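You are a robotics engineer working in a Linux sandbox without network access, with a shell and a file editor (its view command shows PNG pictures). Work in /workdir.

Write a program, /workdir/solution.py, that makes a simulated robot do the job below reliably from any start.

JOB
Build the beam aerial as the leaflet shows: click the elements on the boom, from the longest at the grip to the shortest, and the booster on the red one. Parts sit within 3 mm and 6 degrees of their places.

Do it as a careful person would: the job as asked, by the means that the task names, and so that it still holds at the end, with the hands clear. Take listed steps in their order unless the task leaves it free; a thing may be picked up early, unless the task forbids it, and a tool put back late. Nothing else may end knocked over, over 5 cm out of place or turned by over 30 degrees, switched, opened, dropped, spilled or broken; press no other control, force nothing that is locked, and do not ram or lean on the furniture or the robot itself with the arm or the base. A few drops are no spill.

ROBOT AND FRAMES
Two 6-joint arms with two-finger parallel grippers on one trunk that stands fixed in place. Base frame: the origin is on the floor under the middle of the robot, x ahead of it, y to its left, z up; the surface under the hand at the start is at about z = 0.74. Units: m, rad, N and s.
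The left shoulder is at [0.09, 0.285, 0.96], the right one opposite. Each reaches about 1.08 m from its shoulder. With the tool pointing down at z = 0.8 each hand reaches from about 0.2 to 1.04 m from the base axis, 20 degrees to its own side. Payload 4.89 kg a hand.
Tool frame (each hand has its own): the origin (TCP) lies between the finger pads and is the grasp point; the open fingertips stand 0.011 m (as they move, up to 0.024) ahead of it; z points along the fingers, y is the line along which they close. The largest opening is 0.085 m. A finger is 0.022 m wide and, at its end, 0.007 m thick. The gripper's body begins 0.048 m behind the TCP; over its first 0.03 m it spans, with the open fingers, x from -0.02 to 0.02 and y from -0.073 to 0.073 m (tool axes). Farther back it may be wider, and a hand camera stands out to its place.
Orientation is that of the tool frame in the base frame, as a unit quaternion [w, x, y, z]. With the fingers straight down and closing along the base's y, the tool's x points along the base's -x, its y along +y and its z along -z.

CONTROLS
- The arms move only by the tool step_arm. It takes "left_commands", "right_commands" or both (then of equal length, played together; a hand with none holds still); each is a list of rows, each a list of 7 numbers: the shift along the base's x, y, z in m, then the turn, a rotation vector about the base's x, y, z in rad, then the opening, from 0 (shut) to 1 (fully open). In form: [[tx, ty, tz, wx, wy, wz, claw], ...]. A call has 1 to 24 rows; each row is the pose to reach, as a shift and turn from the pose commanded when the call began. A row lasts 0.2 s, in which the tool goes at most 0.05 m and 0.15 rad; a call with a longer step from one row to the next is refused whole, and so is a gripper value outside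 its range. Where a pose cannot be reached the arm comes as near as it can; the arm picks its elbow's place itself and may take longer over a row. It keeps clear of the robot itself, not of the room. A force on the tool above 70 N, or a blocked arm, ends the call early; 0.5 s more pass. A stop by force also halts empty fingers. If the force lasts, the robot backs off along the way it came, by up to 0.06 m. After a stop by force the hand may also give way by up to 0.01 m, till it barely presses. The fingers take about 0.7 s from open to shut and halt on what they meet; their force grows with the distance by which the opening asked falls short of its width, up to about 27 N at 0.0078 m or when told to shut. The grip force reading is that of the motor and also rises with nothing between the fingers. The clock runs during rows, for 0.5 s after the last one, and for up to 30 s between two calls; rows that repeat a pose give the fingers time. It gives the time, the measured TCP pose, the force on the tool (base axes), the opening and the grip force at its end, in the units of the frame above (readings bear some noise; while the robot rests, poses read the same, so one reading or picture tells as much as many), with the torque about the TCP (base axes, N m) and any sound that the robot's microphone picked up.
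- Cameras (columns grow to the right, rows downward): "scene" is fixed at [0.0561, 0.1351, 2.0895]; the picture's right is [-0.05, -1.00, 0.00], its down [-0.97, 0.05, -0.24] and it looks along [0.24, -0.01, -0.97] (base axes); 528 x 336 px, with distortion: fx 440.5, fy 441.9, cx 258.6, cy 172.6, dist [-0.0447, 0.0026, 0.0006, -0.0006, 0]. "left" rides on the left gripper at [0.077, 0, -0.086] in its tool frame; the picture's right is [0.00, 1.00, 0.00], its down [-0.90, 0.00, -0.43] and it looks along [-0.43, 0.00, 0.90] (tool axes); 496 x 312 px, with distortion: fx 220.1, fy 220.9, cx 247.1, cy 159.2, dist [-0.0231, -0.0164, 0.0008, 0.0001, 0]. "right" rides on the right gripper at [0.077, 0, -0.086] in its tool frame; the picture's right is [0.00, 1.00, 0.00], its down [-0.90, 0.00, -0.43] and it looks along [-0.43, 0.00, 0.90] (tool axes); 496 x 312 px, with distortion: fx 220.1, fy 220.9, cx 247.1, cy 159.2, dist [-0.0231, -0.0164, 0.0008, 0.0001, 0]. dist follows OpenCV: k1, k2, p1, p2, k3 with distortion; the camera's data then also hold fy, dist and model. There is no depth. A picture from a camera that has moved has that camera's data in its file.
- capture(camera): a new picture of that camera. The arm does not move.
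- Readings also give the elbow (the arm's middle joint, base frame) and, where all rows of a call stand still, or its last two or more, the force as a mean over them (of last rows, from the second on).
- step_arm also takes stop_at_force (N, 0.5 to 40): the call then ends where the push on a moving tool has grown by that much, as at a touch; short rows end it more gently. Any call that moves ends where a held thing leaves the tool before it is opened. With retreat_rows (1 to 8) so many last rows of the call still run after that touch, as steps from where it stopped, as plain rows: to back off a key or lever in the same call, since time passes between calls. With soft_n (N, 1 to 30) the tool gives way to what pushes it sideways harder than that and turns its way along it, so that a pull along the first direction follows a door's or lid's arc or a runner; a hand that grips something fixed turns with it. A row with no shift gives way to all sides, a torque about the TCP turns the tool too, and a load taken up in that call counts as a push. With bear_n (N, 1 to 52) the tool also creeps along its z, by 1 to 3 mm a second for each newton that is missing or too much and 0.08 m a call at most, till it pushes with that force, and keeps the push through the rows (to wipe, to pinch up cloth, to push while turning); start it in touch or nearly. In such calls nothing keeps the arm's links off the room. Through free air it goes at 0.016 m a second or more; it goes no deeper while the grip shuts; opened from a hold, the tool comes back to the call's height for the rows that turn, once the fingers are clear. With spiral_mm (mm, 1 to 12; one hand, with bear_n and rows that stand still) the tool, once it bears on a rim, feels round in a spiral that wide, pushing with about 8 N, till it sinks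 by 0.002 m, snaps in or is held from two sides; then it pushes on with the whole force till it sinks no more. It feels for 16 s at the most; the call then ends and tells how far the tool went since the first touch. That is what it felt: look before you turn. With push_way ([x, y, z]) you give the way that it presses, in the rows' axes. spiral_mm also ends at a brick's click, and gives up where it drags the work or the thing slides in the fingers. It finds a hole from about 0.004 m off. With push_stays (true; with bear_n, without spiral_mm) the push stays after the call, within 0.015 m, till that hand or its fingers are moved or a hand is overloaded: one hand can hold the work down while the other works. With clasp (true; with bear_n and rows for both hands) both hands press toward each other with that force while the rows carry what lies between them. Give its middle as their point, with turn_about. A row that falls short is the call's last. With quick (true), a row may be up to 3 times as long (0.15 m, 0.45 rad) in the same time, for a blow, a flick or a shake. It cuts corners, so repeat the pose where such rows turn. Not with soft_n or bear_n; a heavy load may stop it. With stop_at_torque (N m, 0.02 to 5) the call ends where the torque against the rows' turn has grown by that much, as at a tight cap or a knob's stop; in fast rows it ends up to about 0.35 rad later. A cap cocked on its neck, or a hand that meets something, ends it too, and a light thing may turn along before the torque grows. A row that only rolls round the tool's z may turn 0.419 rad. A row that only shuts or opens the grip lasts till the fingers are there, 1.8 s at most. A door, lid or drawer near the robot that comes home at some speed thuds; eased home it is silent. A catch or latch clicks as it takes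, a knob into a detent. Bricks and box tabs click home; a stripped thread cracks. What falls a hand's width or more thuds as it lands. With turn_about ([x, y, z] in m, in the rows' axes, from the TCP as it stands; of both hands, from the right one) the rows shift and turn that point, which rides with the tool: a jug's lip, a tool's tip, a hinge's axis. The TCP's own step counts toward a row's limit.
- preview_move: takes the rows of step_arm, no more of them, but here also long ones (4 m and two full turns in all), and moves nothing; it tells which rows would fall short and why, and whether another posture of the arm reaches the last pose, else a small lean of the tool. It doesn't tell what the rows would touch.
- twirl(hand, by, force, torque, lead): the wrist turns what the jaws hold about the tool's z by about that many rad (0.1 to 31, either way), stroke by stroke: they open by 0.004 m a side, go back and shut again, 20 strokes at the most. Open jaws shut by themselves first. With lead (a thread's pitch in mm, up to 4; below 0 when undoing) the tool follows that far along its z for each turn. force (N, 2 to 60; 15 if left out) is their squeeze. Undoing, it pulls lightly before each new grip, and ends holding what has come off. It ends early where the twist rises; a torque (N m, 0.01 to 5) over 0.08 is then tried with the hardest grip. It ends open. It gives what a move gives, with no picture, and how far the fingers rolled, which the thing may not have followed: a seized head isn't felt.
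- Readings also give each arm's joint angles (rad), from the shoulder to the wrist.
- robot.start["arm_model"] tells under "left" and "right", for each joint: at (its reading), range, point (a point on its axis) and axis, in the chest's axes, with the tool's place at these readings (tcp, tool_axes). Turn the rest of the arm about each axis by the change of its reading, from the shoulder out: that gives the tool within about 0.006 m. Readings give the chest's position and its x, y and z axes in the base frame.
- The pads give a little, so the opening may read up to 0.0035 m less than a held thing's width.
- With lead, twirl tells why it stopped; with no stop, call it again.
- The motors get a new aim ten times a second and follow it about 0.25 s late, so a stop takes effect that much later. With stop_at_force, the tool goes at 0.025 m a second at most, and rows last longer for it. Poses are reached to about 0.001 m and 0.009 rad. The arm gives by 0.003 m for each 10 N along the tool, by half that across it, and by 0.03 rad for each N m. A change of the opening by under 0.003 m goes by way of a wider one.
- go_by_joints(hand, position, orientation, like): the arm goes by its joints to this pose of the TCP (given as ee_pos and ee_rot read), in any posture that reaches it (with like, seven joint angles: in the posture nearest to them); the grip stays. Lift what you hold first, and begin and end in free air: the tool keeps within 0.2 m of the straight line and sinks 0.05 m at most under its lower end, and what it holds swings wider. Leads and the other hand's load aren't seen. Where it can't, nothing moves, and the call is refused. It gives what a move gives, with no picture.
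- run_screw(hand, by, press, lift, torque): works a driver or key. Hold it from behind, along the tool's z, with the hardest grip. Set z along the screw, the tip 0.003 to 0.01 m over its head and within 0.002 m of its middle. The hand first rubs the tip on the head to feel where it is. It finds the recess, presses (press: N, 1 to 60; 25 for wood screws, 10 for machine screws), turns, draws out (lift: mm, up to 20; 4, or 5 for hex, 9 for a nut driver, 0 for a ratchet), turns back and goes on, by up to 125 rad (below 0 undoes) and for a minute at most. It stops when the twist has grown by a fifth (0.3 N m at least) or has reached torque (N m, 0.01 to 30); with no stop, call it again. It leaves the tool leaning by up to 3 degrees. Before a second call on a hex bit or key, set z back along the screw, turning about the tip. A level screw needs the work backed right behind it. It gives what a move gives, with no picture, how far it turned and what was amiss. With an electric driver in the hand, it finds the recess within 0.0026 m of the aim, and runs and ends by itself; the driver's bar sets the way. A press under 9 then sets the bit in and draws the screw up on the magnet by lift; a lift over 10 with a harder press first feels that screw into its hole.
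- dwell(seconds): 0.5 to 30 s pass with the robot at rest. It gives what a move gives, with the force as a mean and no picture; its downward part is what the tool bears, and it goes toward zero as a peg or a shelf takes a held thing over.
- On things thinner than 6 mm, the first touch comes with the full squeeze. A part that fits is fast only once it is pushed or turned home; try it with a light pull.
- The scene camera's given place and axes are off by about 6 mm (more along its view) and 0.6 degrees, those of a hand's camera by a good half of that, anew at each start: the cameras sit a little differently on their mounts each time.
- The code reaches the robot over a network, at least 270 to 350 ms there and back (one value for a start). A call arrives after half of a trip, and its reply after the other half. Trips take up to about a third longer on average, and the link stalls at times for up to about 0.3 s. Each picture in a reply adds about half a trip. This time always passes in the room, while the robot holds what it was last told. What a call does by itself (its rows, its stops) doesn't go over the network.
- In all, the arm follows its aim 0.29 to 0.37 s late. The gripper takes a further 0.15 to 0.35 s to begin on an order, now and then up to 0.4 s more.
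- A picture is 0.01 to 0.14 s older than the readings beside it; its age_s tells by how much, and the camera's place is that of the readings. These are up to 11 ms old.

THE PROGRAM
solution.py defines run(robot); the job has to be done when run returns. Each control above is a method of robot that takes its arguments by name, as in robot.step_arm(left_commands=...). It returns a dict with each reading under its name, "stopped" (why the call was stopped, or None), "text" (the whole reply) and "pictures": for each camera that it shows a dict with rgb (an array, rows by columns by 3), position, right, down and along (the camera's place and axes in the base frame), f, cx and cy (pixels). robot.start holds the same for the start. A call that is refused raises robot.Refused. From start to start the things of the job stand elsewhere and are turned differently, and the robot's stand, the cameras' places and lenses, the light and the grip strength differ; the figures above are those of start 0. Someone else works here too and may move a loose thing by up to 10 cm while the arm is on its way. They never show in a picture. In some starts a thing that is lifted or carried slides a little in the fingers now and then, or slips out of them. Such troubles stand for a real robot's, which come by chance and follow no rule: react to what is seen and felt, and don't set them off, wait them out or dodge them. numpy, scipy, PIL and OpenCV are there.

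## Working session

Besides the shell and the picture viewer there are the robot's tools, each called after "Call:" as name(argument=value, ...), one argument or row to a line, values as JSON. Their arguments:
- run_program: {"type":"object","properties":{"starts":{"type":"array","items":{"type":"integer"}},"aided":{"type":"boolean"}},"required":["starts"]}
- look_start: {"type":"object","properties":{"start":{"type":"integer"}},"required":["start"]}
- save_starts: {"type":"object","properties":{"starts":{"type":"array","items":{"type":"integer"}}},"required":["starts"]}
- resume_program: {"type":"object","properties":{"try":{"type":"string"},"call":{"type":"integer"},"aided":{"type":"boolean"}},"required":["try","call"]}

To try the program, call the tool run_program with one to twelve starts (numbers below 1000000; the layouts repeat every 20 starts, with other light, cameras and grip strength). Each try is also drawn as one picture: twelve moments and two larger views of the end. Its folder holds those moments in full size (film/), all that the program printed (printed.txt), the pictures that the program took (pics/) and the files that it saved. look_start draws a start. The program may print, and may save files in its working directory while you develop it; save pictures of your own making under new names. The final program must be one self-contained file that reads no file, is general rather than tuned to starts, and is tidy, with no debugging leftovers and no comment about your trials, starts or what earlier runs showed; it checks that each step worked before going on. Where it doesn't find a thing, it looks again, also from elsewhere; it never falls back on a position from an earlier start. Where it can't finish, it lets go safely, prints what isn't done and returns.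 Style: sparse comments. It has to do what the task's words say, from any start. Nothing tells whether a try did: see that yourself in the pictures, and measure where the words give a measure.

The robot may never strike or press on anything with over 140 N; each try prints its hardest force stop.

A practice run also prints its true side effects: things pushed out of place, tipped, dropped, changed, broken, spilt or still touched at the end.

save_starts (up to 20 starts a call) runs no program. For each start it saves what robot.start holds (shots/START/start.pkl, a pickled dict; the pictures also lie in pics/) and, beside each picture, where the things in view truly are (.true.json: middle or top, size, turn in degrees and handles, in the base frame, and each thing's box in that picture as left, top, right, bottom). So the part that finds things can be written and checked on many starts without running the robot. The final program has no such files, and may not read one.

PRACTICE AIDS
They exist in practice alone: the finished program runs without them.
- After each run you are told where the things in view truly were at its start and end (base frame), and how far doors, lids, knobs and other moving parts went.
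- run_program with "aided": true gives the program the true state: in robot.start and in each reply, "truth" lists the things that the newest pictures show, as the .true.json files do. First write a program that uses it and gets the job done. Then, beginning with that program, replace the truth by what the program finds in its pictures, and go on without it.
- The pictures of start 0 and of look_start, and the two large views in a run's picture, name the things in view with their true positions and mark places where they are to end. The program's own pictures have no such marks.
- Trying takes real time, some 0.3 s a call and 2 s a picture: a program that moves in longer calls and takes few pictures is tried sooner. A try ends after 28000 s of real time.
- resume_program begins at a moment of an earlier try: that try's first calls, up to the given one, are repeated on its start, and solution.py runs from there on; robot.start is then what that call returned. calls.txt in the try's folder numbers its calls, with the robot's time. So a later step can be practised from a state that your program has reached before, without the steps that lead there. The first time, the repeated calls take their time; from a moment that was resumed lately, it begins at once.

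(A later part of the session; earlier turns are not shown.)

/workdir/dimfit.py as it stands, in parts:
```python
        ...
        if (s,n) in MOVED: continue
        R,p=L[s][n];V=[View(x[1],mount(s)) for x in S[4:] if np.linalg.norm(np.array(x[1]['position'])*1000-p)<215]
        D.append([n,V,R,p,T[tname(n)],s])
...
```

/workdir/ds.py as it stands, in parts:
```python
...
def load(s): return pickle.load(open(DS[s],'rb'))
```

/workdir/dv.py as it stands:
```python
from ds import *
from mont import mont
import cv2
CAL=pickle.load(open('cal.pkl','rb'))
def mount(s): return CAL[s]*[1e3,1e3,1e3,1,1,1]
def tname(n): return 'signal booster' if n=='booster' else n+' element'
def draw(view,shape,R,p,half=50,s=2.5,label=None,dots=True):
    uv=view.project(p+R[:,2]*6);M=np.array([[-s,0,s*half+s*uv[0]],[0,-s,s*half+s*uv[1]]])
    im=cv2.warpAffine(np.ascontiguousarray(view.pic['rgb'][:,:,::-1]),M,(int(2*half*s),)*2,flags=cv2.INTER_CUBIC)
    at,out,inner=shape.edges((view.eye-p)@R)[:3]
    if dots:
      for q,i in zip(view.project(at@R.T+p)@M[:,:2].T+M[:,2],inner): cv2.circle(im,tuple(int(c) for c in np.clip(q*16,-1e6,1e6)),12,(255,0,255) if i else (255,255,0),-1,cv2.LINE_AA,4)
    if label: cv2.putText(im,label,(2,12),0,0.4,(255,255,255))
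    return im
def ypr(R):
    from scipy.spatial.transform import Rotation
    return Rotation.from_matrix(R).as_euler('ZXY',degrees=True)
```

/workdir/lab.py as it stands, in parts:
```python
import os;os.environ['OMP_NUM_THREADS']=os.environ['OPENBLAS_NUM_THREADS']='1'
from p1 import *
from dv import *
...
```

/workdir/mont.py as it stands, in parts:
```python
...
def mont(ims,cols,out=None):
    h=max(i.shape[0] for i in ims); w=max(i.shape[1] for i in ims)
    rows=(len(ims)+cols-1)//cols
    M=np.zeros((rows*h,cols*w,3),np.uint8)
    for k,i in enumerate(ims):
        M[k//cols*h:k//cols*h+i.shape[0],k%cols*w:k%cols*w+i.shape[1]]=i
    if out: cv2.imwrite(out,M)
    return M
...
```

```bash
cd /workdir && cat > p1.py <<'E'
"""Builds the beam aerial with the left arm and its hand camera.

Lengths are in mm. Poses are (rotation, position) pairs in the bench frame: its origin is on the table under
the middle of the boom, y points to the grip and the rack lies on the -x side. A part's own frame has its origin
in the middle of the face that it sits on, z up and y along its rod.
"""
import itertools

import cv2
import numpy as np
from scipy.optimize import least_squares
from scipy.spatial.transform import Rotation

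X, Y, Z = AXES = np.eye(3)
ORDER = ['black', 'red', 'orange', 'yellow', 'green', 'blue', 'white', 'booster']
LENGTH = dict(zip(ORDER, (126, 114, 106, 100, 94, 88, 82)))
BOOM_HOLES = np.array([(0, y, 39) for y in (122.4, 72.4, 20.4, -31.6, -83.6, -135.6, -187.6)])
RACK_HOLES = np.array([(-160, 153.4 - 52 * k, 22) for k in range(7)])
BOOM = ((-8, -203, 23), (8, 203, 39))
RAIL = ((-167.5, -222, 0), (-152.5, 178, 22))
BOARDS = [((-28, -219, 0), (28, 224, 8)), ((-195, -241, 0), (-125, 197, 6))]

# Redness, greenness, log brightness; their spreads; slopes of red on bright, green on red, green on bright.
PAINTS = {
    'black': (-.02, -.012, 3.5, .06, .012, .45, 0, 0, 0),
    'red': (.52, -.26, 3.9, .12, .025, .5, .12, -.45, 0),
    'orange': (.41, -.047, 4.55, .08, .03, .45, -.21, -.07, .15),
    'yellow': (.39, .103, 4.33, .07, .022, .5, .03, .24, .09),
    'green': (-.03, .34, 4.05, .06, .11, .6, 0, 0, 0),
    'blue': (-.44, -.092, 4.34, .11, .025, .55, .07, .22, .07),
    'white': (0, 0, 4.95, .045, .012, .45, -.05, 0, 0),
    'booster': (-.03, 0, 4.35, .045, .012, .55, .03, 0, 0),
    'mat': (-.2, .009, 4.3, .035, .012, .6, .026, .04, .01),
    'wood': (.24, -.003, 4.1, .05, .014, .6, -.02, -.07, .034),
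}
FINGER_OUTLINE = np.array([(250, 290), (217, 255), (157, 250), (97, 183), (77, 183), (68, 215), (87, 285),
                           (87, 298), (0, 298), (0, 312), (250, 312)])


# ---------------------------------------------------------------- geometry

def norm(v):
    return np.linalg.norm(v, axis=-1)


def unit(v):
    return v / np.maximum(norm(v), 1e-9)[..., None]


def dot(a, b):
    return np.einsum('...i,...i', a, b)


def cross(a, b):
    return a[..., [1, 2, 0]] * b[..., [2, 0, 1]] - a[..., [2, 0, 1]] * b[..., [1, 2, 0]]


def grid(*ranges):
    return np.array(list(itertools.product(*ranges)), float)


def turn(vector):
    return cv2.Rodrigues(np.asarray(vector, float))[0]


def spin(yaw, pitch=0, roll=0):
    return turn(Z * np.radians(yaw)) @ turn(X * np.radians(pitch)) @ turn(Y * np.radians(roll))


def chain(a, b):
    return a[0] @ b[0], a[0] @ b[1] + a[1]


def inverse(a):
    return a[0].T, -a[0].T @ a[1]


def ray_spans(start, way, lo, hi):
    inv = (1 / np.where(abs(way) < 1e-9, 1e-9, way))[:, None]
    a, b = (lo - start[:, None]) * inv, (hi - start[:, None]) * inv
    return np.minimum(a, b).max(2), np.maximum(a, b).min(2)


class Shape:
    """Boxes (low corner, high corner) and pins (foot, end, radius, painted), with sample points on their edges."""
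    CORNER, SIDE, END = range(3)

    def __init__(self, boxes, pins):
        solids = list(boxes)
        for a, b, radius, _ in pins:
            pad = .75 * radius * np.equal(a, b)
            solids.append((np.minimum(a, b) - pad, np.maximum(a, b) + pad))
        self.lo, self.hi = np.array(solids, float).transpose(1, 0, 2)
        self.middle = (self.lo[0] + self.hi[0]) / 2
        rows = []
        for lo, hi in boxes:
            mid, half = np.add(hi, lo) / 2, np.subtract(hi, lo) / 2 - .8
            for i, s, t in itertools.product(range(3), (-1, 1), (-1, 1)):
                a, b, n = s * AXES[i - 1], t * AXES[i - 2], int(half[i] / 2 + .8)
                for u in (np.arange(n) + .5) / n * 2 - 1:
                    core = mid + (a + b + u * AXES[i]) * half
                    if not (self.holds(core + 1.5 * a) or self.holds(core + 1.5 * b)):
                        rows.append((core, AXES[i], a, b, .8, self.CORNER, True, 2 * half[i] / n))
        for a, b, radius, painted in pins:
            way = np.subtract(b, a)
            n = int(norm(way) / 6 + 1.4)
            for u, side in grid((np.arange(n) + .5) / n, (-1, 1)):
                rows.append((a + u * way, side * unit(way), 0 * X, 0 * X, radius, self.SIDE, painted, norm(way) / n))
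            if not self.holds(b + unit(way)):
                rows.append((b, unit(way), 0 * X, 0 * X, radius, self.END, painted, 2 * radius))
        (self.core, self.along, self.face_a, self.face_b,
         self.radius, self.kind, self.painted, self.length) = map(np.array, zip(*rows))

    def holds(self, point):
        return ((point > self.lo) & (point < self.hi)).all(1).any()

    def edges(self, eye):
        """The edge points seen from eye: place, outward way, whether inside the outline, painted, length."""
        view = unit(eye - self.core)
        a, b, slant = dot(self.face_a, view), dot(self.face_b, view), dot(self.along, view)
        corner = self.face_a + self.face_b
        out = unit(cross(self.along, view))
        out[dot(out, corner) < 0] *= -1
        end = self.kind == self.END
        out[end] = unit(self.along - slant[:, None] * view)[end]
        crease = np.minimum(a, b) > .15
        rim = out * np.where(end, abs(slant), 1)[:, None]
        at = self.core + self.radius[:, None] * np.where(crease[:, None], corner * .707, rim)
        near, far = ray_spans(at + np.where(crease[:, None], corner * .6, out), view, self.lo, self.hi)
        hit = near < far
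        shown = ~(hit & (far > 0)).any(1) & ((self.kind != self.CORNER) | crease | ((a > 0) != (b > 0)))
        size = self.length * np.where(end, 1, np.sqrt(1 - np.minimum(slant ** 2, 1)))
        return [column[shown] for column in (at, out, crease | hit.any(1), self.painted, size)]


def make_shape(name):
    if name == 'booster':
        return Shape([((-13.8, -18.8, 0), (13.8, 18.8, 22.4)), ((-12.6, -17.4, 20), (12.6, 17.4, 24.2))],
                     [((x, 0, 0), (x, 0, -8.7), 1.8, False) for x in (-7, 7)])
    x, y, z = (12, 14, 20.1) if name == 'red' else (8.9, 12.9, 15.7)
    end = LENGTH[name] / 2 - .4
    boxes = [((-x, -y, 0), (x, y, z)), ((-8.2, 8.2, -7.1), (8.2, 12.7, 1)), ((-8.2, -12.7, -7.1), (8.2, -8.2, 1))]
    pins = [((0, 0, 0), (0, 0, -10.3), 2.4, False)]
    for s in (-1, 1):
        pins += [((0, s * y, 6), (0, s * (end - 10), 6), 2.85, True),
                 ((0, s * (end - 10), 6), (0, s * end, 6), 2.35, False)]
    return Shape(boxes, pins)


SHAPES = {name: make_shape(name) for name in ORDER}


# ---------------------------------------------------------------- pictures

def sample(image, uv):
    flat = np.clip(uv, -9, 9999).astype(np.float32).reshape(-1, uv.shape[-2], 2)
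    return cv2.remap(image, flat, None, cv2.INTER_LINEAR).reshape(uv.shape[:-1] + image.shape[2:])


class View:
    """A picture with its camera's pose. mount corrects the camera's seat, bench is the frame to work in."""

    def __init__(self, picture, mount=np.zeros(6), bench=(AXES, 0 * X), white=1, fingers_open=True):
        self.picture = picture
        self.rgb = cv2.GaussianBlur(picture['rgb'].astype(np.float32), (0, 0), .6) / np.float32(white)
        u, _, vt = np.linalg.svd(np.array([picture['right'], picture['down'], picture['along']]).T)
        self.nominal = u @ vt, np.array(picture['position']) * 1000
        self.place(mount, bench)
        self.free = np.pad(np.ones(np.subtract(self.rgb.shape[:2], 6), np.uint8), 3)
        if fingers_open:
            for side in (-1, 1):
                cv2.fillPoly(self.free, [(FINGER_OUTLINE * (side, 1) + (picture['cx'], 0)).astype(np.int32)], 0)
        self.paint_cache = None, None

    def place(self, mount, bench):
        self.R, self.eye = chain(inverse(bench), chain(self.nominal, (turn(mount[3:]), mount[:3])))

    def project(self, points):
        q = (points - self.eye) @ self.R
        depth = np.maximum(q[..., 2], 1e-3)
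        x, y = np.clip(q[..., 0] / depth, -1.5, 1.5), np.clip(q[..., 1] / depth, -1.1, 1.1)
        r = x * x + y * y
        k1, k2, p1, p2, k3 = self.picture['dist']
        g = 1 + r * (k1 + r * (k2 + r * k3))
        u, v = x * g + 2 * p1 * x * y + p2 * (r + 2 * x * x), y * g + p1 * (r + 2 * y * y) + 2 * p2 * x * y
        return np.stack([u * self.picture['f'] + self.picture['cx'], v * self.picture['fy'] + self.picture['cy']], -1)

    def sees(self, points):
        return sample(self.free, self.project(points)) > 0

    def tones(self):
        r, g, b = cv2.split(np.maximum(self.rgb - .7 * np.percentile(self.rgb[::2, ::2].mean(2), .5), 1))
        total = r + g + b
        return (r - b) / total, (g - (r + b) / 2) / total, np.log(total / 3)

    def paint(self, name):
        """The picture with a fourth channel: how likely each pixel has the named part's paint."""
        if self.paint_cache[0] != name:
            red, green, bright = self.tones()
            odds = []
            for r, g, b, sr, sg, sb, rb, gr, gb in (PAINTS[name], PAINTS['mat'], PAINTS['wood']):
                r, g, b = red - r, green - g, bright - b
                miss = ((r - rb * b) / sr) ** 2 + ((g - gr * r - gb * b) / sg) ** 2 + (b / sb) ** 2
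                odds.append((1 + miss / 12) ** -6)
            self.paint_cache = name, np.dstack([self.rgb, odds[0] / (sum(odds) + .02)]).astype(np.float32)
        return self.paint_cache[1]

    def holes(self):
        """Centres of small dark round spots."""
        grey = self.rgb.mean(2)
        around = cv2.morphologyEx(grey, cv2.MORPH_CLOSE, cv2.getStructuringElement(cv2.MORPH_ELLIPSE, (19, 19)))
        _, _, stats, centres = cv2.connectedComponentsWithStats((grey < around * .7).astype(np.uint8))
        w, h, area = stats[:, 2:].T
        ok = (area > 8) & (area < 220) & (area > .6 * w * h) & (np.maximum(w, h) <= 2 * np.minimum(w, h))
        return centres[ok & (sample(self.free, centres) > 0)]


# ---------------------------------------------------------------- the bench

def find_bench(view, table_z):
    """Matches the pattern of the two wooden boards. Returns the match's quality and the bench frame."""
    cell, reach = 5, 55
    xs, ys = np.arange(0, 1100, cell), np.arange(-700, 900, cell)
    uv = view.project(grid(xs, ys, [table_z + 8]).reshape(len(xs), len(ys), 3))
    seen = sample(view.free, uv) > 0
    red = sample(view.tones()[0], uv)
    red = np.where(seen, red - np.median(red[seen]), 0).astype(np.float32)
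    cells = grid(*[np.arange(-reach, reach + 1) * cell] * 2, [1])
    best = []
    for yaw in range(0, 360, 3):
        local = cells @ spin(yaw) - 90 * X
        wood = sum(((local > lo) & (local < hi)).all(1) for lo, hi in BOARDS) * (abs(local[:, 0] - 5) > 12)
        area = (abs(local + 90 * X) < (135, 250, 2)).all(1)
        pattern = (area * (wood - wood[area].mean())).astype(np.float32).reshape(2 * reach + 1, -1)
        match = cv2.filter2D(red, -1, pattern / abs(pattern).sum() * 2)
        i, j = np.unravel_index(match.argmax(), match.shape)
        best.append((match[i, j], yaw, i, j))
    quality, yaw, i, j = max(best)
    return quality, (spin(yaw), np.array([xs[i], ys[j], table_z]) + spin(yaw) @ X * 90)


def calibrate(views, bench):
    """Fits the camera's seat and the bench frame to the holes of boom and rack. None if they don't match."""
    holes = np.vstack([BOOM_HOLES, RACK_HOLES])
    spots = [view.holes() for view in views]

    def unpack(x):
        return x[:6], (turn(Z * x[9]) @ bench[0], bench[1] + x[6:9])

    def misses(x, pairs):
        errors = [x[:6] / (40, 40, 40, .08, .08, .08)]
        for view, (which, uv) in zip(views, pairs):
            view.place(*unpack(x))
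            errors.append((view.project(holes[which]) - uv).ravel())
        return np.concatenate(errors)

    x = np.zeros(10)
    for tolerance in (18, 6, 1.5):
        pairs = []
        for view, uv in zip(views, spots):
            view.place(*unpack(x))
            gap = norm(view.project(holes)[:, None] - np.vstack([uv, [9999, 0]]))
            which = gap.min(1) < tolerance * np.minimum(1, view.picture['f'] / norm(holes - view.eye))
            pairs.append((which, uv[gap.argmin(1)[which]]))
        x = least_squares(misses, x, args=(pairs,), loss='cauchy', f_scale=tolerance / 6,
                          x_scale=[1, 1, 1, .005, .005, .005, 1, 1, 1, .005]).x
    found = np.array([which for which, _ in pairs])
    if min(found[:, :7].sum(), found[:, 7:].sum()) < 12 or (found.sum(1) > 1).sum() < 5:
        return None
    return unpack(x)


def white_balance(views):
    strip = grid((-4, 4), range(-190, 140, 3), [39])
    greys = np.vstack([sample(view.rgb, view.project(strip))[view.sees(strip)] for view in views])
    greys = greys[greys.sum(1) > np.median(greys.sum(1))]
    return np.median(greys / greys.mean(1)[:, None], 0)


# ---------------------------------------------------------------- finding parts

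def visible_edges(view, name, pose, screens):
    R, p = pose
    at, out, *rest = SHAPES[name].edges((view.eye - p) @ R)
    at, out = at @ R.T + p, out @ R.T
    ok = view.sees(at)
    if screens:
        near, far = ray_spans(at, unit(view.eye - at), *np.array(screens).transpose(1, 0, 2))
        ok &= ~((near < far) & (near > .5) & (near < norm(view.eye - p))).any(1)
    return [column[ok] for column in (at, out, *rest)]


def paint_match(inside, outside, inner, painted):
    body = (.25 + .75 * inside) * np.where(inner, .6 + .4 * outside, 1 - .5 * outside)
    return np.where(painted, body, .8 - .4 * inside)


def measure(view, name, pose, reach, screens):
    """Looks across each model edge for the picture's edge, up to reach pixels away."""
    at, out, inner, painted, size = visible_edges(view, name, pose, screens)
    if not len(at):
        return None
    uv = view.project(at)
    step = view.project(at + out) - uv
    offsets = np.arange(-reach - 1.5, reach + 1.6, .5)
    line = sample(view.paint(name), uv[:, None] + unit(step)[:, None] * offsets[:, None])
    slope = norm(line[:, 3:-1, :3] - line[:, 1:-3, :3])
    left, mid, right = slope[:, :-2], slope[:, 1:-1], slope[:, 2:]
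    peak = (mid >= left) & (mid > right)
    shift = peak * (offsets[3:-3] + .25 * (left - right) / np.minimum(left - 2 * mid + right, -1e-3))
    worth = peak * mid / (mid + 6) * paint_match(line[:, :-6, 3], line[:, 6:, 3], inner[:, None], painted[:, None])
    best = np.arange(len(at)), (worth * np.exp(-(shift / reach) ** 2)).argmax(1)
    return np.c_[out, cross(at - pose[1], out)] * norm(step)[:, None], shift[best], worth[best], size, inner


def fit(views, name, pose, reaches=(4, 3, 2, 1.5), screens=(BOOM, RAIL), freedom=np.eye(6)):
    """Moves pose, within the given ways of motion, onto the pictures' edges. Returns a score and the pose."""
    stiffness = np.diag([.2] * 3 + [40] * 3)
    for reach in reaches:
        found = [m for m in (measure(view, name, pose, reach, screens) for view in views) if m]
        if not found:
            return 0, pose
        jacobian, shift, worth, size, inner = map(np.concatenate, zip(*found))
        miss = shift
        for _ in range(4):
            weighted = jacobian.T * (worth * size / 4 / (1 + (4 * miss / reach) ** 2))
            move = freedom.T @ np.linalg.solve(freedom @ (weighted @ jacobian + stiffness) @ freedom.T,
                                               freedom @ weighted @ shift)
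            miss = shift - jacobian @ move
        pose = turn(move[3:]) @ pose[0], pose[1] + move[:3]
    support = size @ (worth * np.exp(-(miss / .9) ** 2) - np.where(inner, .08, .16))
    return support / len(found), pose


def support(view, name, pose):
    """The share of the outline that one picture confirms, or None if too little of it is in view."""
    found = measure(view, name, pose, 2, (BOOM, RAIL))
    if found is None or found[3].sum() < 90:
        return None
    _, shift, worth, size, inner = found
    return np.average(worth * np.exp(-(shift / 1.3) ** 2), weights=size * np.where(inner, .3, 1))


def best_views(views, point, count):
    """The nearest views that show point from different sides."""
    around = point + grid((-25, 25), (-25, 25), [0])
    views = [view for view in views if view.sees(point[None])[0]]
    chosen = []

    def merit(view):
        alike = max([unit(view.eye - point) @ unit(other.eye - point) for other in chosen], default=0)
        return (.3 + view.sees(around).mean()) * (1.4 - alike ** 4) / norm(view.eye - point)

    while views and len(chosen) < count:
        chosen.append(max(views, key=merit))
        views.remove(chosen[-1])
    return chosen


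def likely_spots(views, name, count):
    """Places where the views agree on a hub-sized patch of the part's paint with edges about it."""
    xs, ys = np.arange(-320, 200, 3), np.arange(-440, 460, 3)
    size = 7 if name == 'booster' else 5
    spots = []
    for z in (14, 29, 47):
        points = grid(xs, ys, [z]).reshape(len(xs), len(ys), 3)
        total, weight = 0, 2e-5
        for view in views:
            uv = view.project(points)
            flat = sample(view.paint(name), uv)
            grey = np.log(flat[..., :3].mean(2) + 10)
            busy = cv2.blur(np.minimum(cv2.morphologyEx(grey, cv2.MORPH_GRADIENT, np.ones((3, 3))), .3), (15, 15))
            patch = cv2.blur(flat[..., 3], (size, size))
            merit = patch * (patch - .7 * cv2.blur(flat[..., 3], (19, 19))) * (busy + .02)
            w = cv2.erode(sample(view.free, uv), np.ones((7, 7))) / norm(points - view.eye) ** 2
            total, weight = total + w * np.sqrt(np.maximum(merit, 0)), weight + w
        merit = total / weight
        peaks = merit == cv2.dilate(merit, np.ones((7, 7)))
        spots += zip(merit[peaks], points[peaks])
    chosen = []
    for _, point in sorted(spots, key=lambda spot: -spot[0]):
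        if len(chosen) < count and all(norm((point - other)[:2]) > 16 for other in chosen):
            chosen.append(point)
    return chosen


def rough_poses(views, name, spot):
    """Tries resting attitudes and small shifts about spot. Returns the most promising poses with a merit."""
    if name == 'booster':
        rests = [(180, 0, 0), (360, 26, 0), (360, 0, 90), (360, 90, 0), (180, 0, 180)]
        attitudes = [spin(yaw, pitch, roll) for span, pitch, roll in rests for yaw in range(0, span, 15)]
    else:
        attitudes = [spin(yaw, pitch) for yaw in range(0, 180, 6) for pitch in (-16, 0, 16)]
    shifts = grid(range(-6, 7, 3), range(-6, 7, 3), range(-8, 9, 4))
    tried = []
    for R in attitudes:
        pose, merit = (R, spot - R @ SHAPES[name].middle), np.zeros(len(shifts))
        for view in views:
            at, out, inner, painted, size = visible_edges(view, name, pose, ())
            if inner.all():
                continue
            at, out, painted, size = (column[~inner] for column in (at, out, painted, size))
            uv = view.project(at)
            across = view.project(at + 2 * out) - uv
            uv = uv + np.tensordot(shifts, view.project(at + AXES[:, None]) - uv, 1)
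            inside, outside = sample(view.paint(name), uv - across), sample(view.paint(name), uv + across)
            contrast = norm(inside[..., :3] - outside[..., :3])
            merit += (contrast / (contrast + 20) * paint_match(inside[..., 3], outside[..., 3], False, painted) - .15) @ size
        tried.append((merit.max() / len(views), (R, pose[1] + shifts[merit.argmax()])))
    return sorted(tried, key=lambda item: -item[0])[:4 if name == 'booster' else 2]


def alternatives(name, pose):
    """The pose, and the other ways up that look much like it."""
    R, p = pose
    pivot = SHAPES[name].middle if name == 'booster' else 6 * Z
    rolls = (0, 90, 180, 270) if name == 'booster' else range(0, 360, 45)
    turns = [spin(0, 0, roll) for roll in rolls] + ([spin(0, 180, 0)] if name == 'booster' else [])
    return [(R @ T, p + R @ (pivot - T @ pivot)) for T in turns]


def best_fit(views, name, poses):
    rough = sorted((fit(views, name, pose, (5, 3, 2)) for pose in poses), key=lambda item: -item[0])
    return max((fit(views, name, pose, (3, 2, 1.5)) for _, pose in rough[:4]), key=lambda item: item[0])


def centre(name, pose):
    return pose[1] + pose[0] @ SHAPES[name].middle


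def search(views, name, others=()):
    """Looks for a part anywhere on the bench. Returns the score and pose of the best match."""
    best = 0, None
    for spot in likely_spots(views, name, 10):
        chosen = best_views(views, spot, 4)
        if len(chosen) < 2 or any(norm(spot - other) < 14 for other in others):
            continue
        _, pose = best_fit(chosen, name, [pose for _, pose in rough_poses(chosen[:3], name, spot)])
        score, pose = best_fit(chosen, name, alternatives(name, pose))
        LOG.append((score, spot, pose))
        if score > best[0]:
            best = score, pose
    return best
LOG=[]
E
cat > t_cal.py <<'E'
from lab import *
import p1
OUT={}
for s in sorted(DS):
    S,T=load(s);t=time.time()
    q,b=find_bench(View(S[0][1]),740);c=np.array(T['aerial boom']['centre'])*1000
    V=[View(x[1]) for x in S[1:9]];t1=time.time()
    m,b2=calibrate(V,b);w=white_balance(V);OUT[s]=m,b2,w
    print(s,round(q,3),(b[1]-c)[:2],ypr(b[0])[0].round(),'|',(b2[1]-[c[0],c[1],740]).round(1),ypr(b2[0])[0].round(2),((m-mount(s))*[1,1,1,1e3,1e3,1e3]).round(1),w.round(2),round(t1-t,1),round(time.time()-t1,1))
pickle.dump(OUT,open('cal2.pkl','wb'))
E
python t_cal.py
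```

```text
20 0.35 [0. 2.] -0.0 | [-0.1 -0.9 -0.8] -0.02 [ 0.2  0.2 -0.3  0.5 -0.9  0. ] [1.05 0.99 0.96] 1.8 0.5
24 0.335 [ 5. -3.] -0.0 | [ 0.3 -0.5 -0.6] -0.03 [ 0.1  0.1  0.1  0.4 -0.5 -0.1] [1.1  1.   0.91] 1.9 0.6
25 0.332 [-5.  2.] -0.0 | [-0.9 -0.  -0.7] 0.01 [-0.5  0.1 -0.   0.   1.4 -0. ] [1.03 1.   0.97] 2.0 0.6
26 0.325 [0. 2.] -0.0 | [-0.3  0.2 -0.5] 0.01 [-0.7  1.  -0.3  3.4  2.8  0.3] [1.   1.01 1.  ] 1.8 0.5
27 0.361 [ 0. -3.] -0.0 | [-0.  -0.2 -0.5] -0.02 [ 0.4 -0.1  0.3 -0.2 -1.5 -0.1] [1.04 1.02 0.94] 1.8 0.6
28 0.287 [ 0. -3.] -0.0 | [ 0.  -0.3 -1.1] -0.05 [ 0.   0.1 -0.1  0.5  0.   0.3] [1.06 0.99 0.95] 1.9 0.7
30 0.333 [-5.  2.] -0.0 | [ 0.1  0.  -1.1] -0.01 [-0.   0.8 -0.6  1.7  0.2 -0.2] [1.06 1.01 0.93] 1.9 0.6
31 0.345 [0. 2.] -0.0 | [ 0.1  0.1 -0.5] -0.04 [ 0.2  0.1  0.1 -0.  -0.8  0.7] [1.05 1.01 0.94] 1.9 0.6
32 0.299 [ 5. -3.] -0.0 | [-0.3 -0.3 -0.9] -0.01 [-0.1  0.2  0.6  2.   0.6 -0.2] [1.03 1.01 0.96] 1.9 0.7Traceback (most recent call last):
  File "/workdir/t_cal.py", line 8, in <module>
    m,b2=calibrate(V,b);w=white_balance(V);OUT[s]=m,b2,w
    ^^^^
TypeError: cannot unpack non-iterable NoneType object
```

```bash
cd /workdir && cat > t.py <<'E'
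from lab import *
S,T=load(34);c=np.array(T['aerial boom']['centre'])*1000
q,b=find_bench(View(S[0][1]),740);print(q,b,c)
ims=[]
for x in S[1:9]:
    v=View(x[1],mount(34),(AXES,np.array([c[0],c[1],740])));im=x[1]['rgb'][:,:,::-1].copy()
    for uv in v.holes(): cv2.circle(im,tuple(int(a) for a in uv),7,(0,255,0))
    for uv in v.project(np.vstack([BOOM_HOLES,RACK_HOLES])): cv2.circle(im,tuple(int(a) for a in uv),10,(0,0,255))
    ims.append(im)
mont(ims[:6],3,'v/a.png')
E
python t.py
```

```text
0.36121237 (array([[1., 0., 0.],
       [0., 1., 0.],
       [0., 0., 1.]]), array([540., 115., 740.])) [540. 113. 771.]
```

View /workdir/v/a.png

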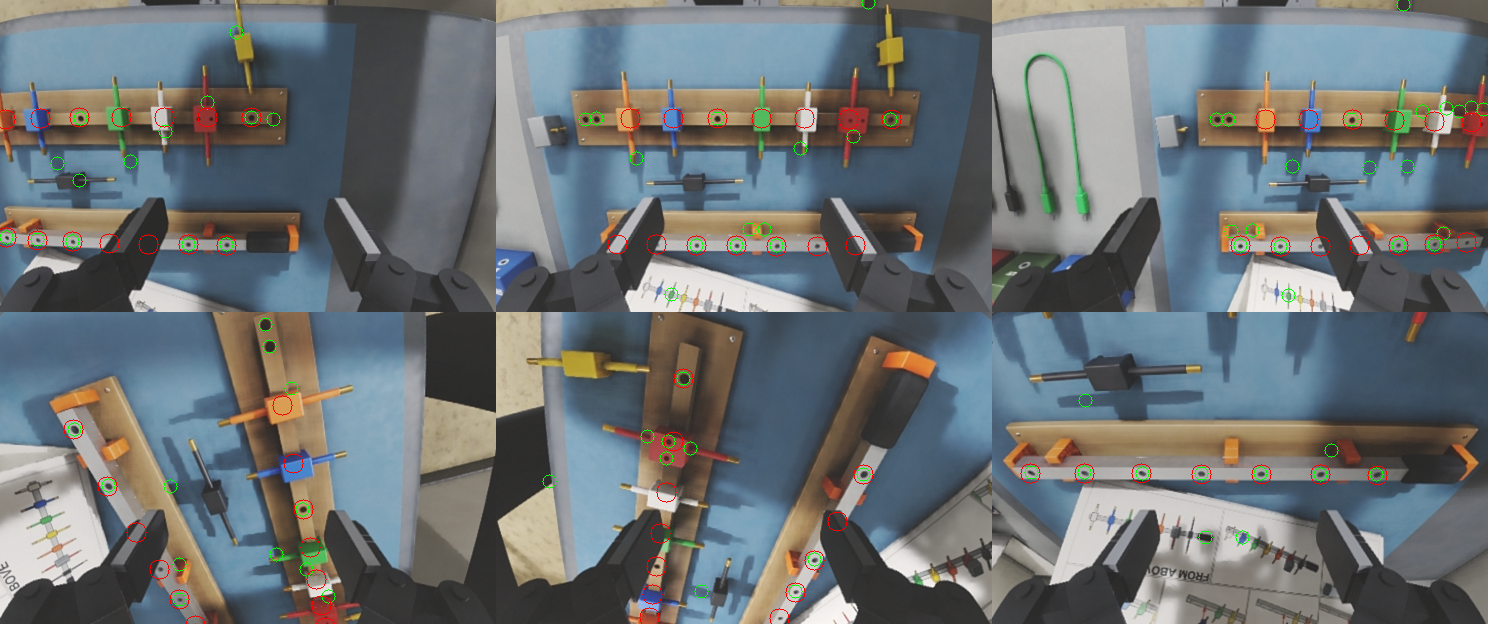

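```bash
cd /workdir && python - <<'E'
s=open('p1.py').read()
s=s.replace("(0, y, 39) for","(0, y, 38.4) for").replace("RACK_HOLES = np.array([(-160, 153.4 - 52 * k, 22) for k in range(7)])","RACK_HOLES = np.array([(-160, y, 21.4) for y in [153.4 - 52 * k for k in range(7)] + [-201.6, -215.6]])")
s=s.replace("BOOM = ((-8, -203, 23), (8, 203, 39))","BOOM = ((-8, -203, 23), (8, 203, 38.4))").replace("178, 22))","178, 21.4))")
s=s.replace("if min(found[:, :7].sum(), found[:, 7:].sum()) < 12 or (found.sum(1) > 1).sum() < 5:","if found[:, :7].sum() < 14 or (found.sum(1) > 2).sum() < 5:")
open('p1.py','w').write(s)
E
python t_cal.py | cut -d'|' -f2
cat > t_search.py <<'E'
from lab import *
import p1
C2=pickle.load(open('cal2.pkl','rb'));L=pickle.load(open('lab.pkl','rb'))
def err(n,pose,ref):
    a=min(np.degrees(norm(cv2.Rodrigues(pose[0].T@ref[0]@T)[0].ravel())) for T in (AXES,spin(180)))
    return norm(centre(n,pose)-centre(n,ref)),a
def job(s):
    S,T=load(s);m,b,w=C2[s];V=[View(x[1],m,b,w) for x in S[1:9]];o=[]
    for n in NAMES:
        t=time.time();p1.LOG.clear();sc,pose=search(V,n);ref=chain(inverse(b),L[s][n]);e=err(n,pose,ref)
        k=[i for i,l in enumerate(p1.LOG) if norm(centre(n,l[2])-centre(n,ref))<5];fa=max([l[0] for l in p1.LOG if norm(centre(n,l[2])-centre(n,ref))>25],default=0)
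        o.append(f"{n[:3]} {k[0] if k else '-'} {sc:.0f}/{fa:.0f}"+(f" !!{e[0]:.0f},{e[1]:.0f}" if e[0]>2 or e[1]>8 else ''))
    print(s,' | '.join(o),round(time.time()-t,1),flush=True)
if __name__=='__main__':
    from multiprocessing import Pool
    Pool(2).map(job,sorted(DS),1)
E
sed -i 's/^from p1 import \*/from p1 import *\nNAMES=ORDER/' lab.py; time python t_search.py
```

```text
 [-0.1 -0.8 -0.3] -0.0 [ 0.3  0.1 -0.2  0.4 -1.  -0. ] [1.05 0.99 0.96] 2.0 0.5
 [ 0.2 -0.4 -0.1] -0.02 [ 0.2  0.   0.1  0.6 -0.6 -0.1] [1.09 1.   0.91] 1.7 0.5
 [-0.9 -0.1 -0.1] 0.01 [-0.4  0.1 -0.  -0.1  1.2  0.1] [1.03 1.   0.97] 1.8 0.7
 [-0.3  0.3  0.2] 0.01 [-0.6  1.  -0.4  3.2  2.6  0.2] [0.99 1.01 1.  ] 1.9 0.5
 [-0.1 -0.1  0.1] -0.01 [ 0.5 -0.1  0.3  0.1 -1.5 -0.1] [1.04 1.02 0.95] 1.7 0.6
 [ 0.  -0.2 -0.7] -0.05 [ 0.  -0.1  0.   0.2  0.1  0.4] [1.06 0.99 0.95] 1.7 0.6
 [ 0.1 -0.  -0.6] -0.01 [-0.1  0.6 -0.5  1.3  0.3 -0.2] [1.06 1.01 0.93] 1.7 0.6
 [ 0.1  0.2 -0. ] -0.03 [ 0.3 -0.   0.1 -0.2 -0.8  0.6] [1.04 1.01 0.94] 1.9 0.6
 [-0.3 -0.3 -0.2] -0.01 [ 0.   0.3  0.5  2.2  0.6 -0.2] [1.03 1.01 0.96] 1.9 0.6
 [-0.1 -0.1 -0.1] 0.03 [ 0.3  0.4 -0.1  1.9 -0.8  0.1] [1.01 1.   0.99] 1.7 0.5
 [ 0.2 -0.8 -0.4] 0.02 [-0.2  0.1 -0.3  0.3  0.5 -0.2] [1.1  0.99 0.91] 1.9 0.7
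 [-0.  -0.1  0.5] 0.0 [ 0.1  0.3 -0.3  1.  -0.7 -0.1] [1.1  1.01 0.89] 1.8 0.6Traceback (most recent call last):
  File "/workdir/t_cal.py", line 8, in <module>
    m,b2=calibrate(V,b);w=white_balance(V);OUT[s]=m,b2,w
    ^^^^
TypeError: cannot unpack non-iterable NoneType object
Traceback (most recent call last):
  File "/workdir/t_search.py", line 3, in <module>
    C2=pickle.load(open('cal2.pkl','rb'));L=pickle.load(open('lab.pkl','rb'))
                   ~~~~^^^^^^^^^^^^^^^^^
FileNotFoundError: [Errno 2] No such file or directory: 'cal2.pkl'

real	0m1.143s
user	0m1.022s
sys	0m0.121s
```

```bash
cd /workdir && sed -i 's/34/39/g' t.py && python t.py
```

```text
0.342655 (array([[1., 0., 0.],
       [0., 1., 0.],
       [0., 0., 1.]]), array([640., 180., 740.])) [640. 163. 771.]
```

View /workdir/v/a.png

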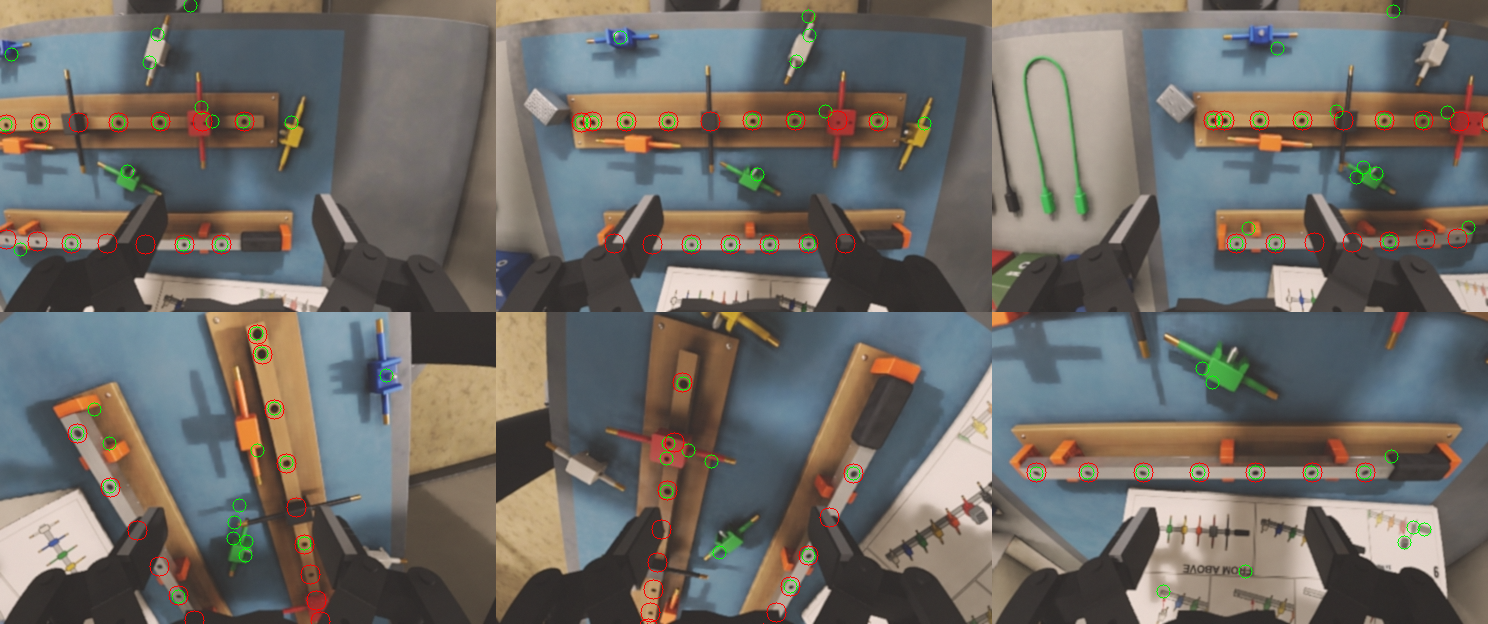

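```bash
cd /workdir && python - <<'E'
s=open('p1.py').read()
a=s.index("    x = np.zeros(10)\n    for tolerance");b=s.index("        x = least_squares(misses")
s=s[:a]+'''    def matches(x, tolerance):
        pairs = []
        for view, uv in zip(views, spots):
            view.place(*unpack(x))
            gap = norm(view.project(holes)[:, None] - np.vstack([uv, [9999, 0]]))
            which = gap.min(1) < tolerance * np.minimum(1, view.picture['f'] / norm(holes - view.eye))
            pairs.append((which, uv[gap.argmin(1)[which]]))
        return pairs

    guesses = np.pad(grid(range(-16, 17, 4), range(-32, 33, 4)) @ bench[0][:2, :2].T, ((0, 0), (6, 2)))
    x = max(guesses, key=lambda x: sum(len(uv) for _, uv in matches(x, 7)))
    for tolerance in (12, 6, 3, 1.5):
        pairs = matches(x, tolerance)
'''+s[b:]
open('p1.py','w').write(s)
E
python t_cal.py | cut -d'|' -f2 | tail -4;  time python t_search.py
```

```text
 [-0.1 -0.1 -0.1] 0.03 [ 0.3  0.4 -0.1  1.9 -0.8  0.1] [1.01 1.   0.99] 1.6 1.1
 [ 0.2 -0.8 -0.4] 0.02 [-0.2  0.1 -0.3  0.3  0.5 -0.2] [1.1  0.99 0.91] 1.8 1.1
 [-0.  -0.1  0.5] 0.0 [ 0.1  0.3 -0.3  1.  -0.7 -0.1] [1.1  1.01 0.89] 1.8 1.0
 [ 0.1 -0.5  0.2] 0.0 [ 0.2  0.5 -0.2  1.7 -0.3  0.3] [1.08 1.   0.93] 1.9 1.1
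20 bla 0 89/36 | red 0 99/-2 | ora 0 121/11 | yel 0 129/18 | gre 0 73/48 | blu 0 76/5 | whi 0 105/19 | boo - 38/38 !!158,122 15.4
24 bla 0 78/14 | red 0 84/3 | ora 0 132/7 | yel 0 135/10 | gre 0 90/27 | blu 0 111/12 | whi 0 90/20 | boo - 50/50 !!426,176 15.1
25 bla 0 91/29 | red 0 102/2 | ora 0 106/8 | yel 0 105/8 | gre 0 80/35 | blu 0 75/9 | whi 0 84/22 | boo - 42/42 !!398,116 16.8
26 bla 1 56/6 | red 0 104/-0 | ora 0 107/7 | yel 0 141/7 | gre 0 65/21 | blu 0 60/3 | whi 0 101/19 | boo 0 40/38 !!1,166 18.0
27 bla 0 113/2 | red 0 91/5 | ora 2 98/2 | yel 0 113/14 | gre 0 86/42 | blu 0 72/-3 | whi 0 112/15 | boo - 36/36 !!190,117 15.4
28 bla 0 70/12 | red 0 83/3 | ora 3 89/30 | yel 0 108/11 | gre 0 78/16 | blu 0 98/8 | whi 0 102/13 | boo - 32/32 !!455,172 16.4
30 bla 0 131/7 | red 0 108/12 | ora 0 134/26 | yel 0 129/9 | gre 0 112/48 | blu 0 76/2 | whi 0 104/20 | boo - 45/45 !!204,131 16.5
31 bla 0 105/11 | red 0 103/16 | ora 0 95/5 | yel 0 157/2 | gre 0 60/44 | blu 0 72/4 | whi 0 107/28 | boo 0 94/30 15.7
Still running in the background as job /tmp/bash_jobs.1000/a6da95a3105c (pid 2142).
```

```bash
cd /workdir && kill -- -$(cat /tmp/bash_jobs.1000/a6da95a3105c/pid); tail -3 /tmp/bash_jobs.1000/a6da95a3105c/stdout; cat > t.py <<'E'
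from t_search import *
ims=[]
for s in (20,24,25,27,28,30):
    S,T=load(s);m,b,w=C2[s];V=[View(x[1],m,b,w) for x in S[1:9]]
    sp=likely_spots(V,'booster',10);print(s,centre('booster',chain(inverse(b),L[s]['booster'])).round(),*[x.astype(int) for x in sp])
    v=V[2];ims+=[v.picture['rgb'][40:240,:300,::-1]]+[np.dstack([(v.paint(n)[40:240,:300,3]*255).astype(np.uint8)]*3) for n in ('booster','black','orange','white')]
mont(ims,5,'v/a.png')
E
python t.py
```

```text
28 bla 0 70/12 | red 0 83/3 | ora 3 89/30 | yel 0 108/11 | gre 0 78/16 | blu 0 98/8 | whi 0 102/13 | boo - 32/32 !!455,172 16.4
30 bla 0 131/7 | red 0 108/12 | ora 0 134/26 | yel 0 129/9 | gre 0 112/48 | blu 0 76/2 | whi 0 104/20 | boo - 45/45 !!204,131 16.5
31 bla 0 105/11 | red 0 103/16 | ora 0 95/5 | yel 0 157/2 | gre 0 60/44 | blu 0 72/4 | whi 0 107/28 | boo 0 94/30 15.7
20 [ -97. -251.   20.] [-68  79  14] [   4 -191   29] [ -11 -179   47] [ 7 73 29] [ -11 -122   47] [  7 133  29] [-11  25  47] [   7 -143   29] [-11  52  47] [ 7 37 29]
24 [-147. -268.   17.] [-161   49   29] [-212  -56   14] [  10 -191   29] [-5 64 47] [ -2 121  47] [-8 16 47] [  -8 -182   47] [  -5 -125   47] [  10 -143   29] [ -8 -23  47]
25 [-182. -279.   13.] [-161   49   29] [   7 -185   29] [   7 -143   29] [-209  -41   14] [ -5 127  47] [ -11 -122   47] [ -11 -179   47] [  16 -116   14] [10 67 29] [ 19 133  14]
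27 [-120. -273.   21.] [-245   40   14] [-221  -86   29] [   7 -185   29] [ -11 -179   47] [   7 -143   29] [ 7 67 29] [ -11 -125   47] [-11  58  47] [-11 -23  47] [-11  19  47]
28 [-246. -246.   19.] [-236   55   14] [-11  19  47] [   7 -191   29] [ -11 -179   47] [-11 -23  47] [ 7 61 29] [ -11 -122   47] [   7 -143   29] [ 10 127  29] [  4 193  29]
30 [-184. -286.   20.] [-77 -65  14] [   4 -185   29] [-161   52   29] [ -11 -179   47] [   7 -146   29] [ -11 -122   47] [-11  19  47] [ 7 67 29] [  7 118  29] [-11 -23  47]
```

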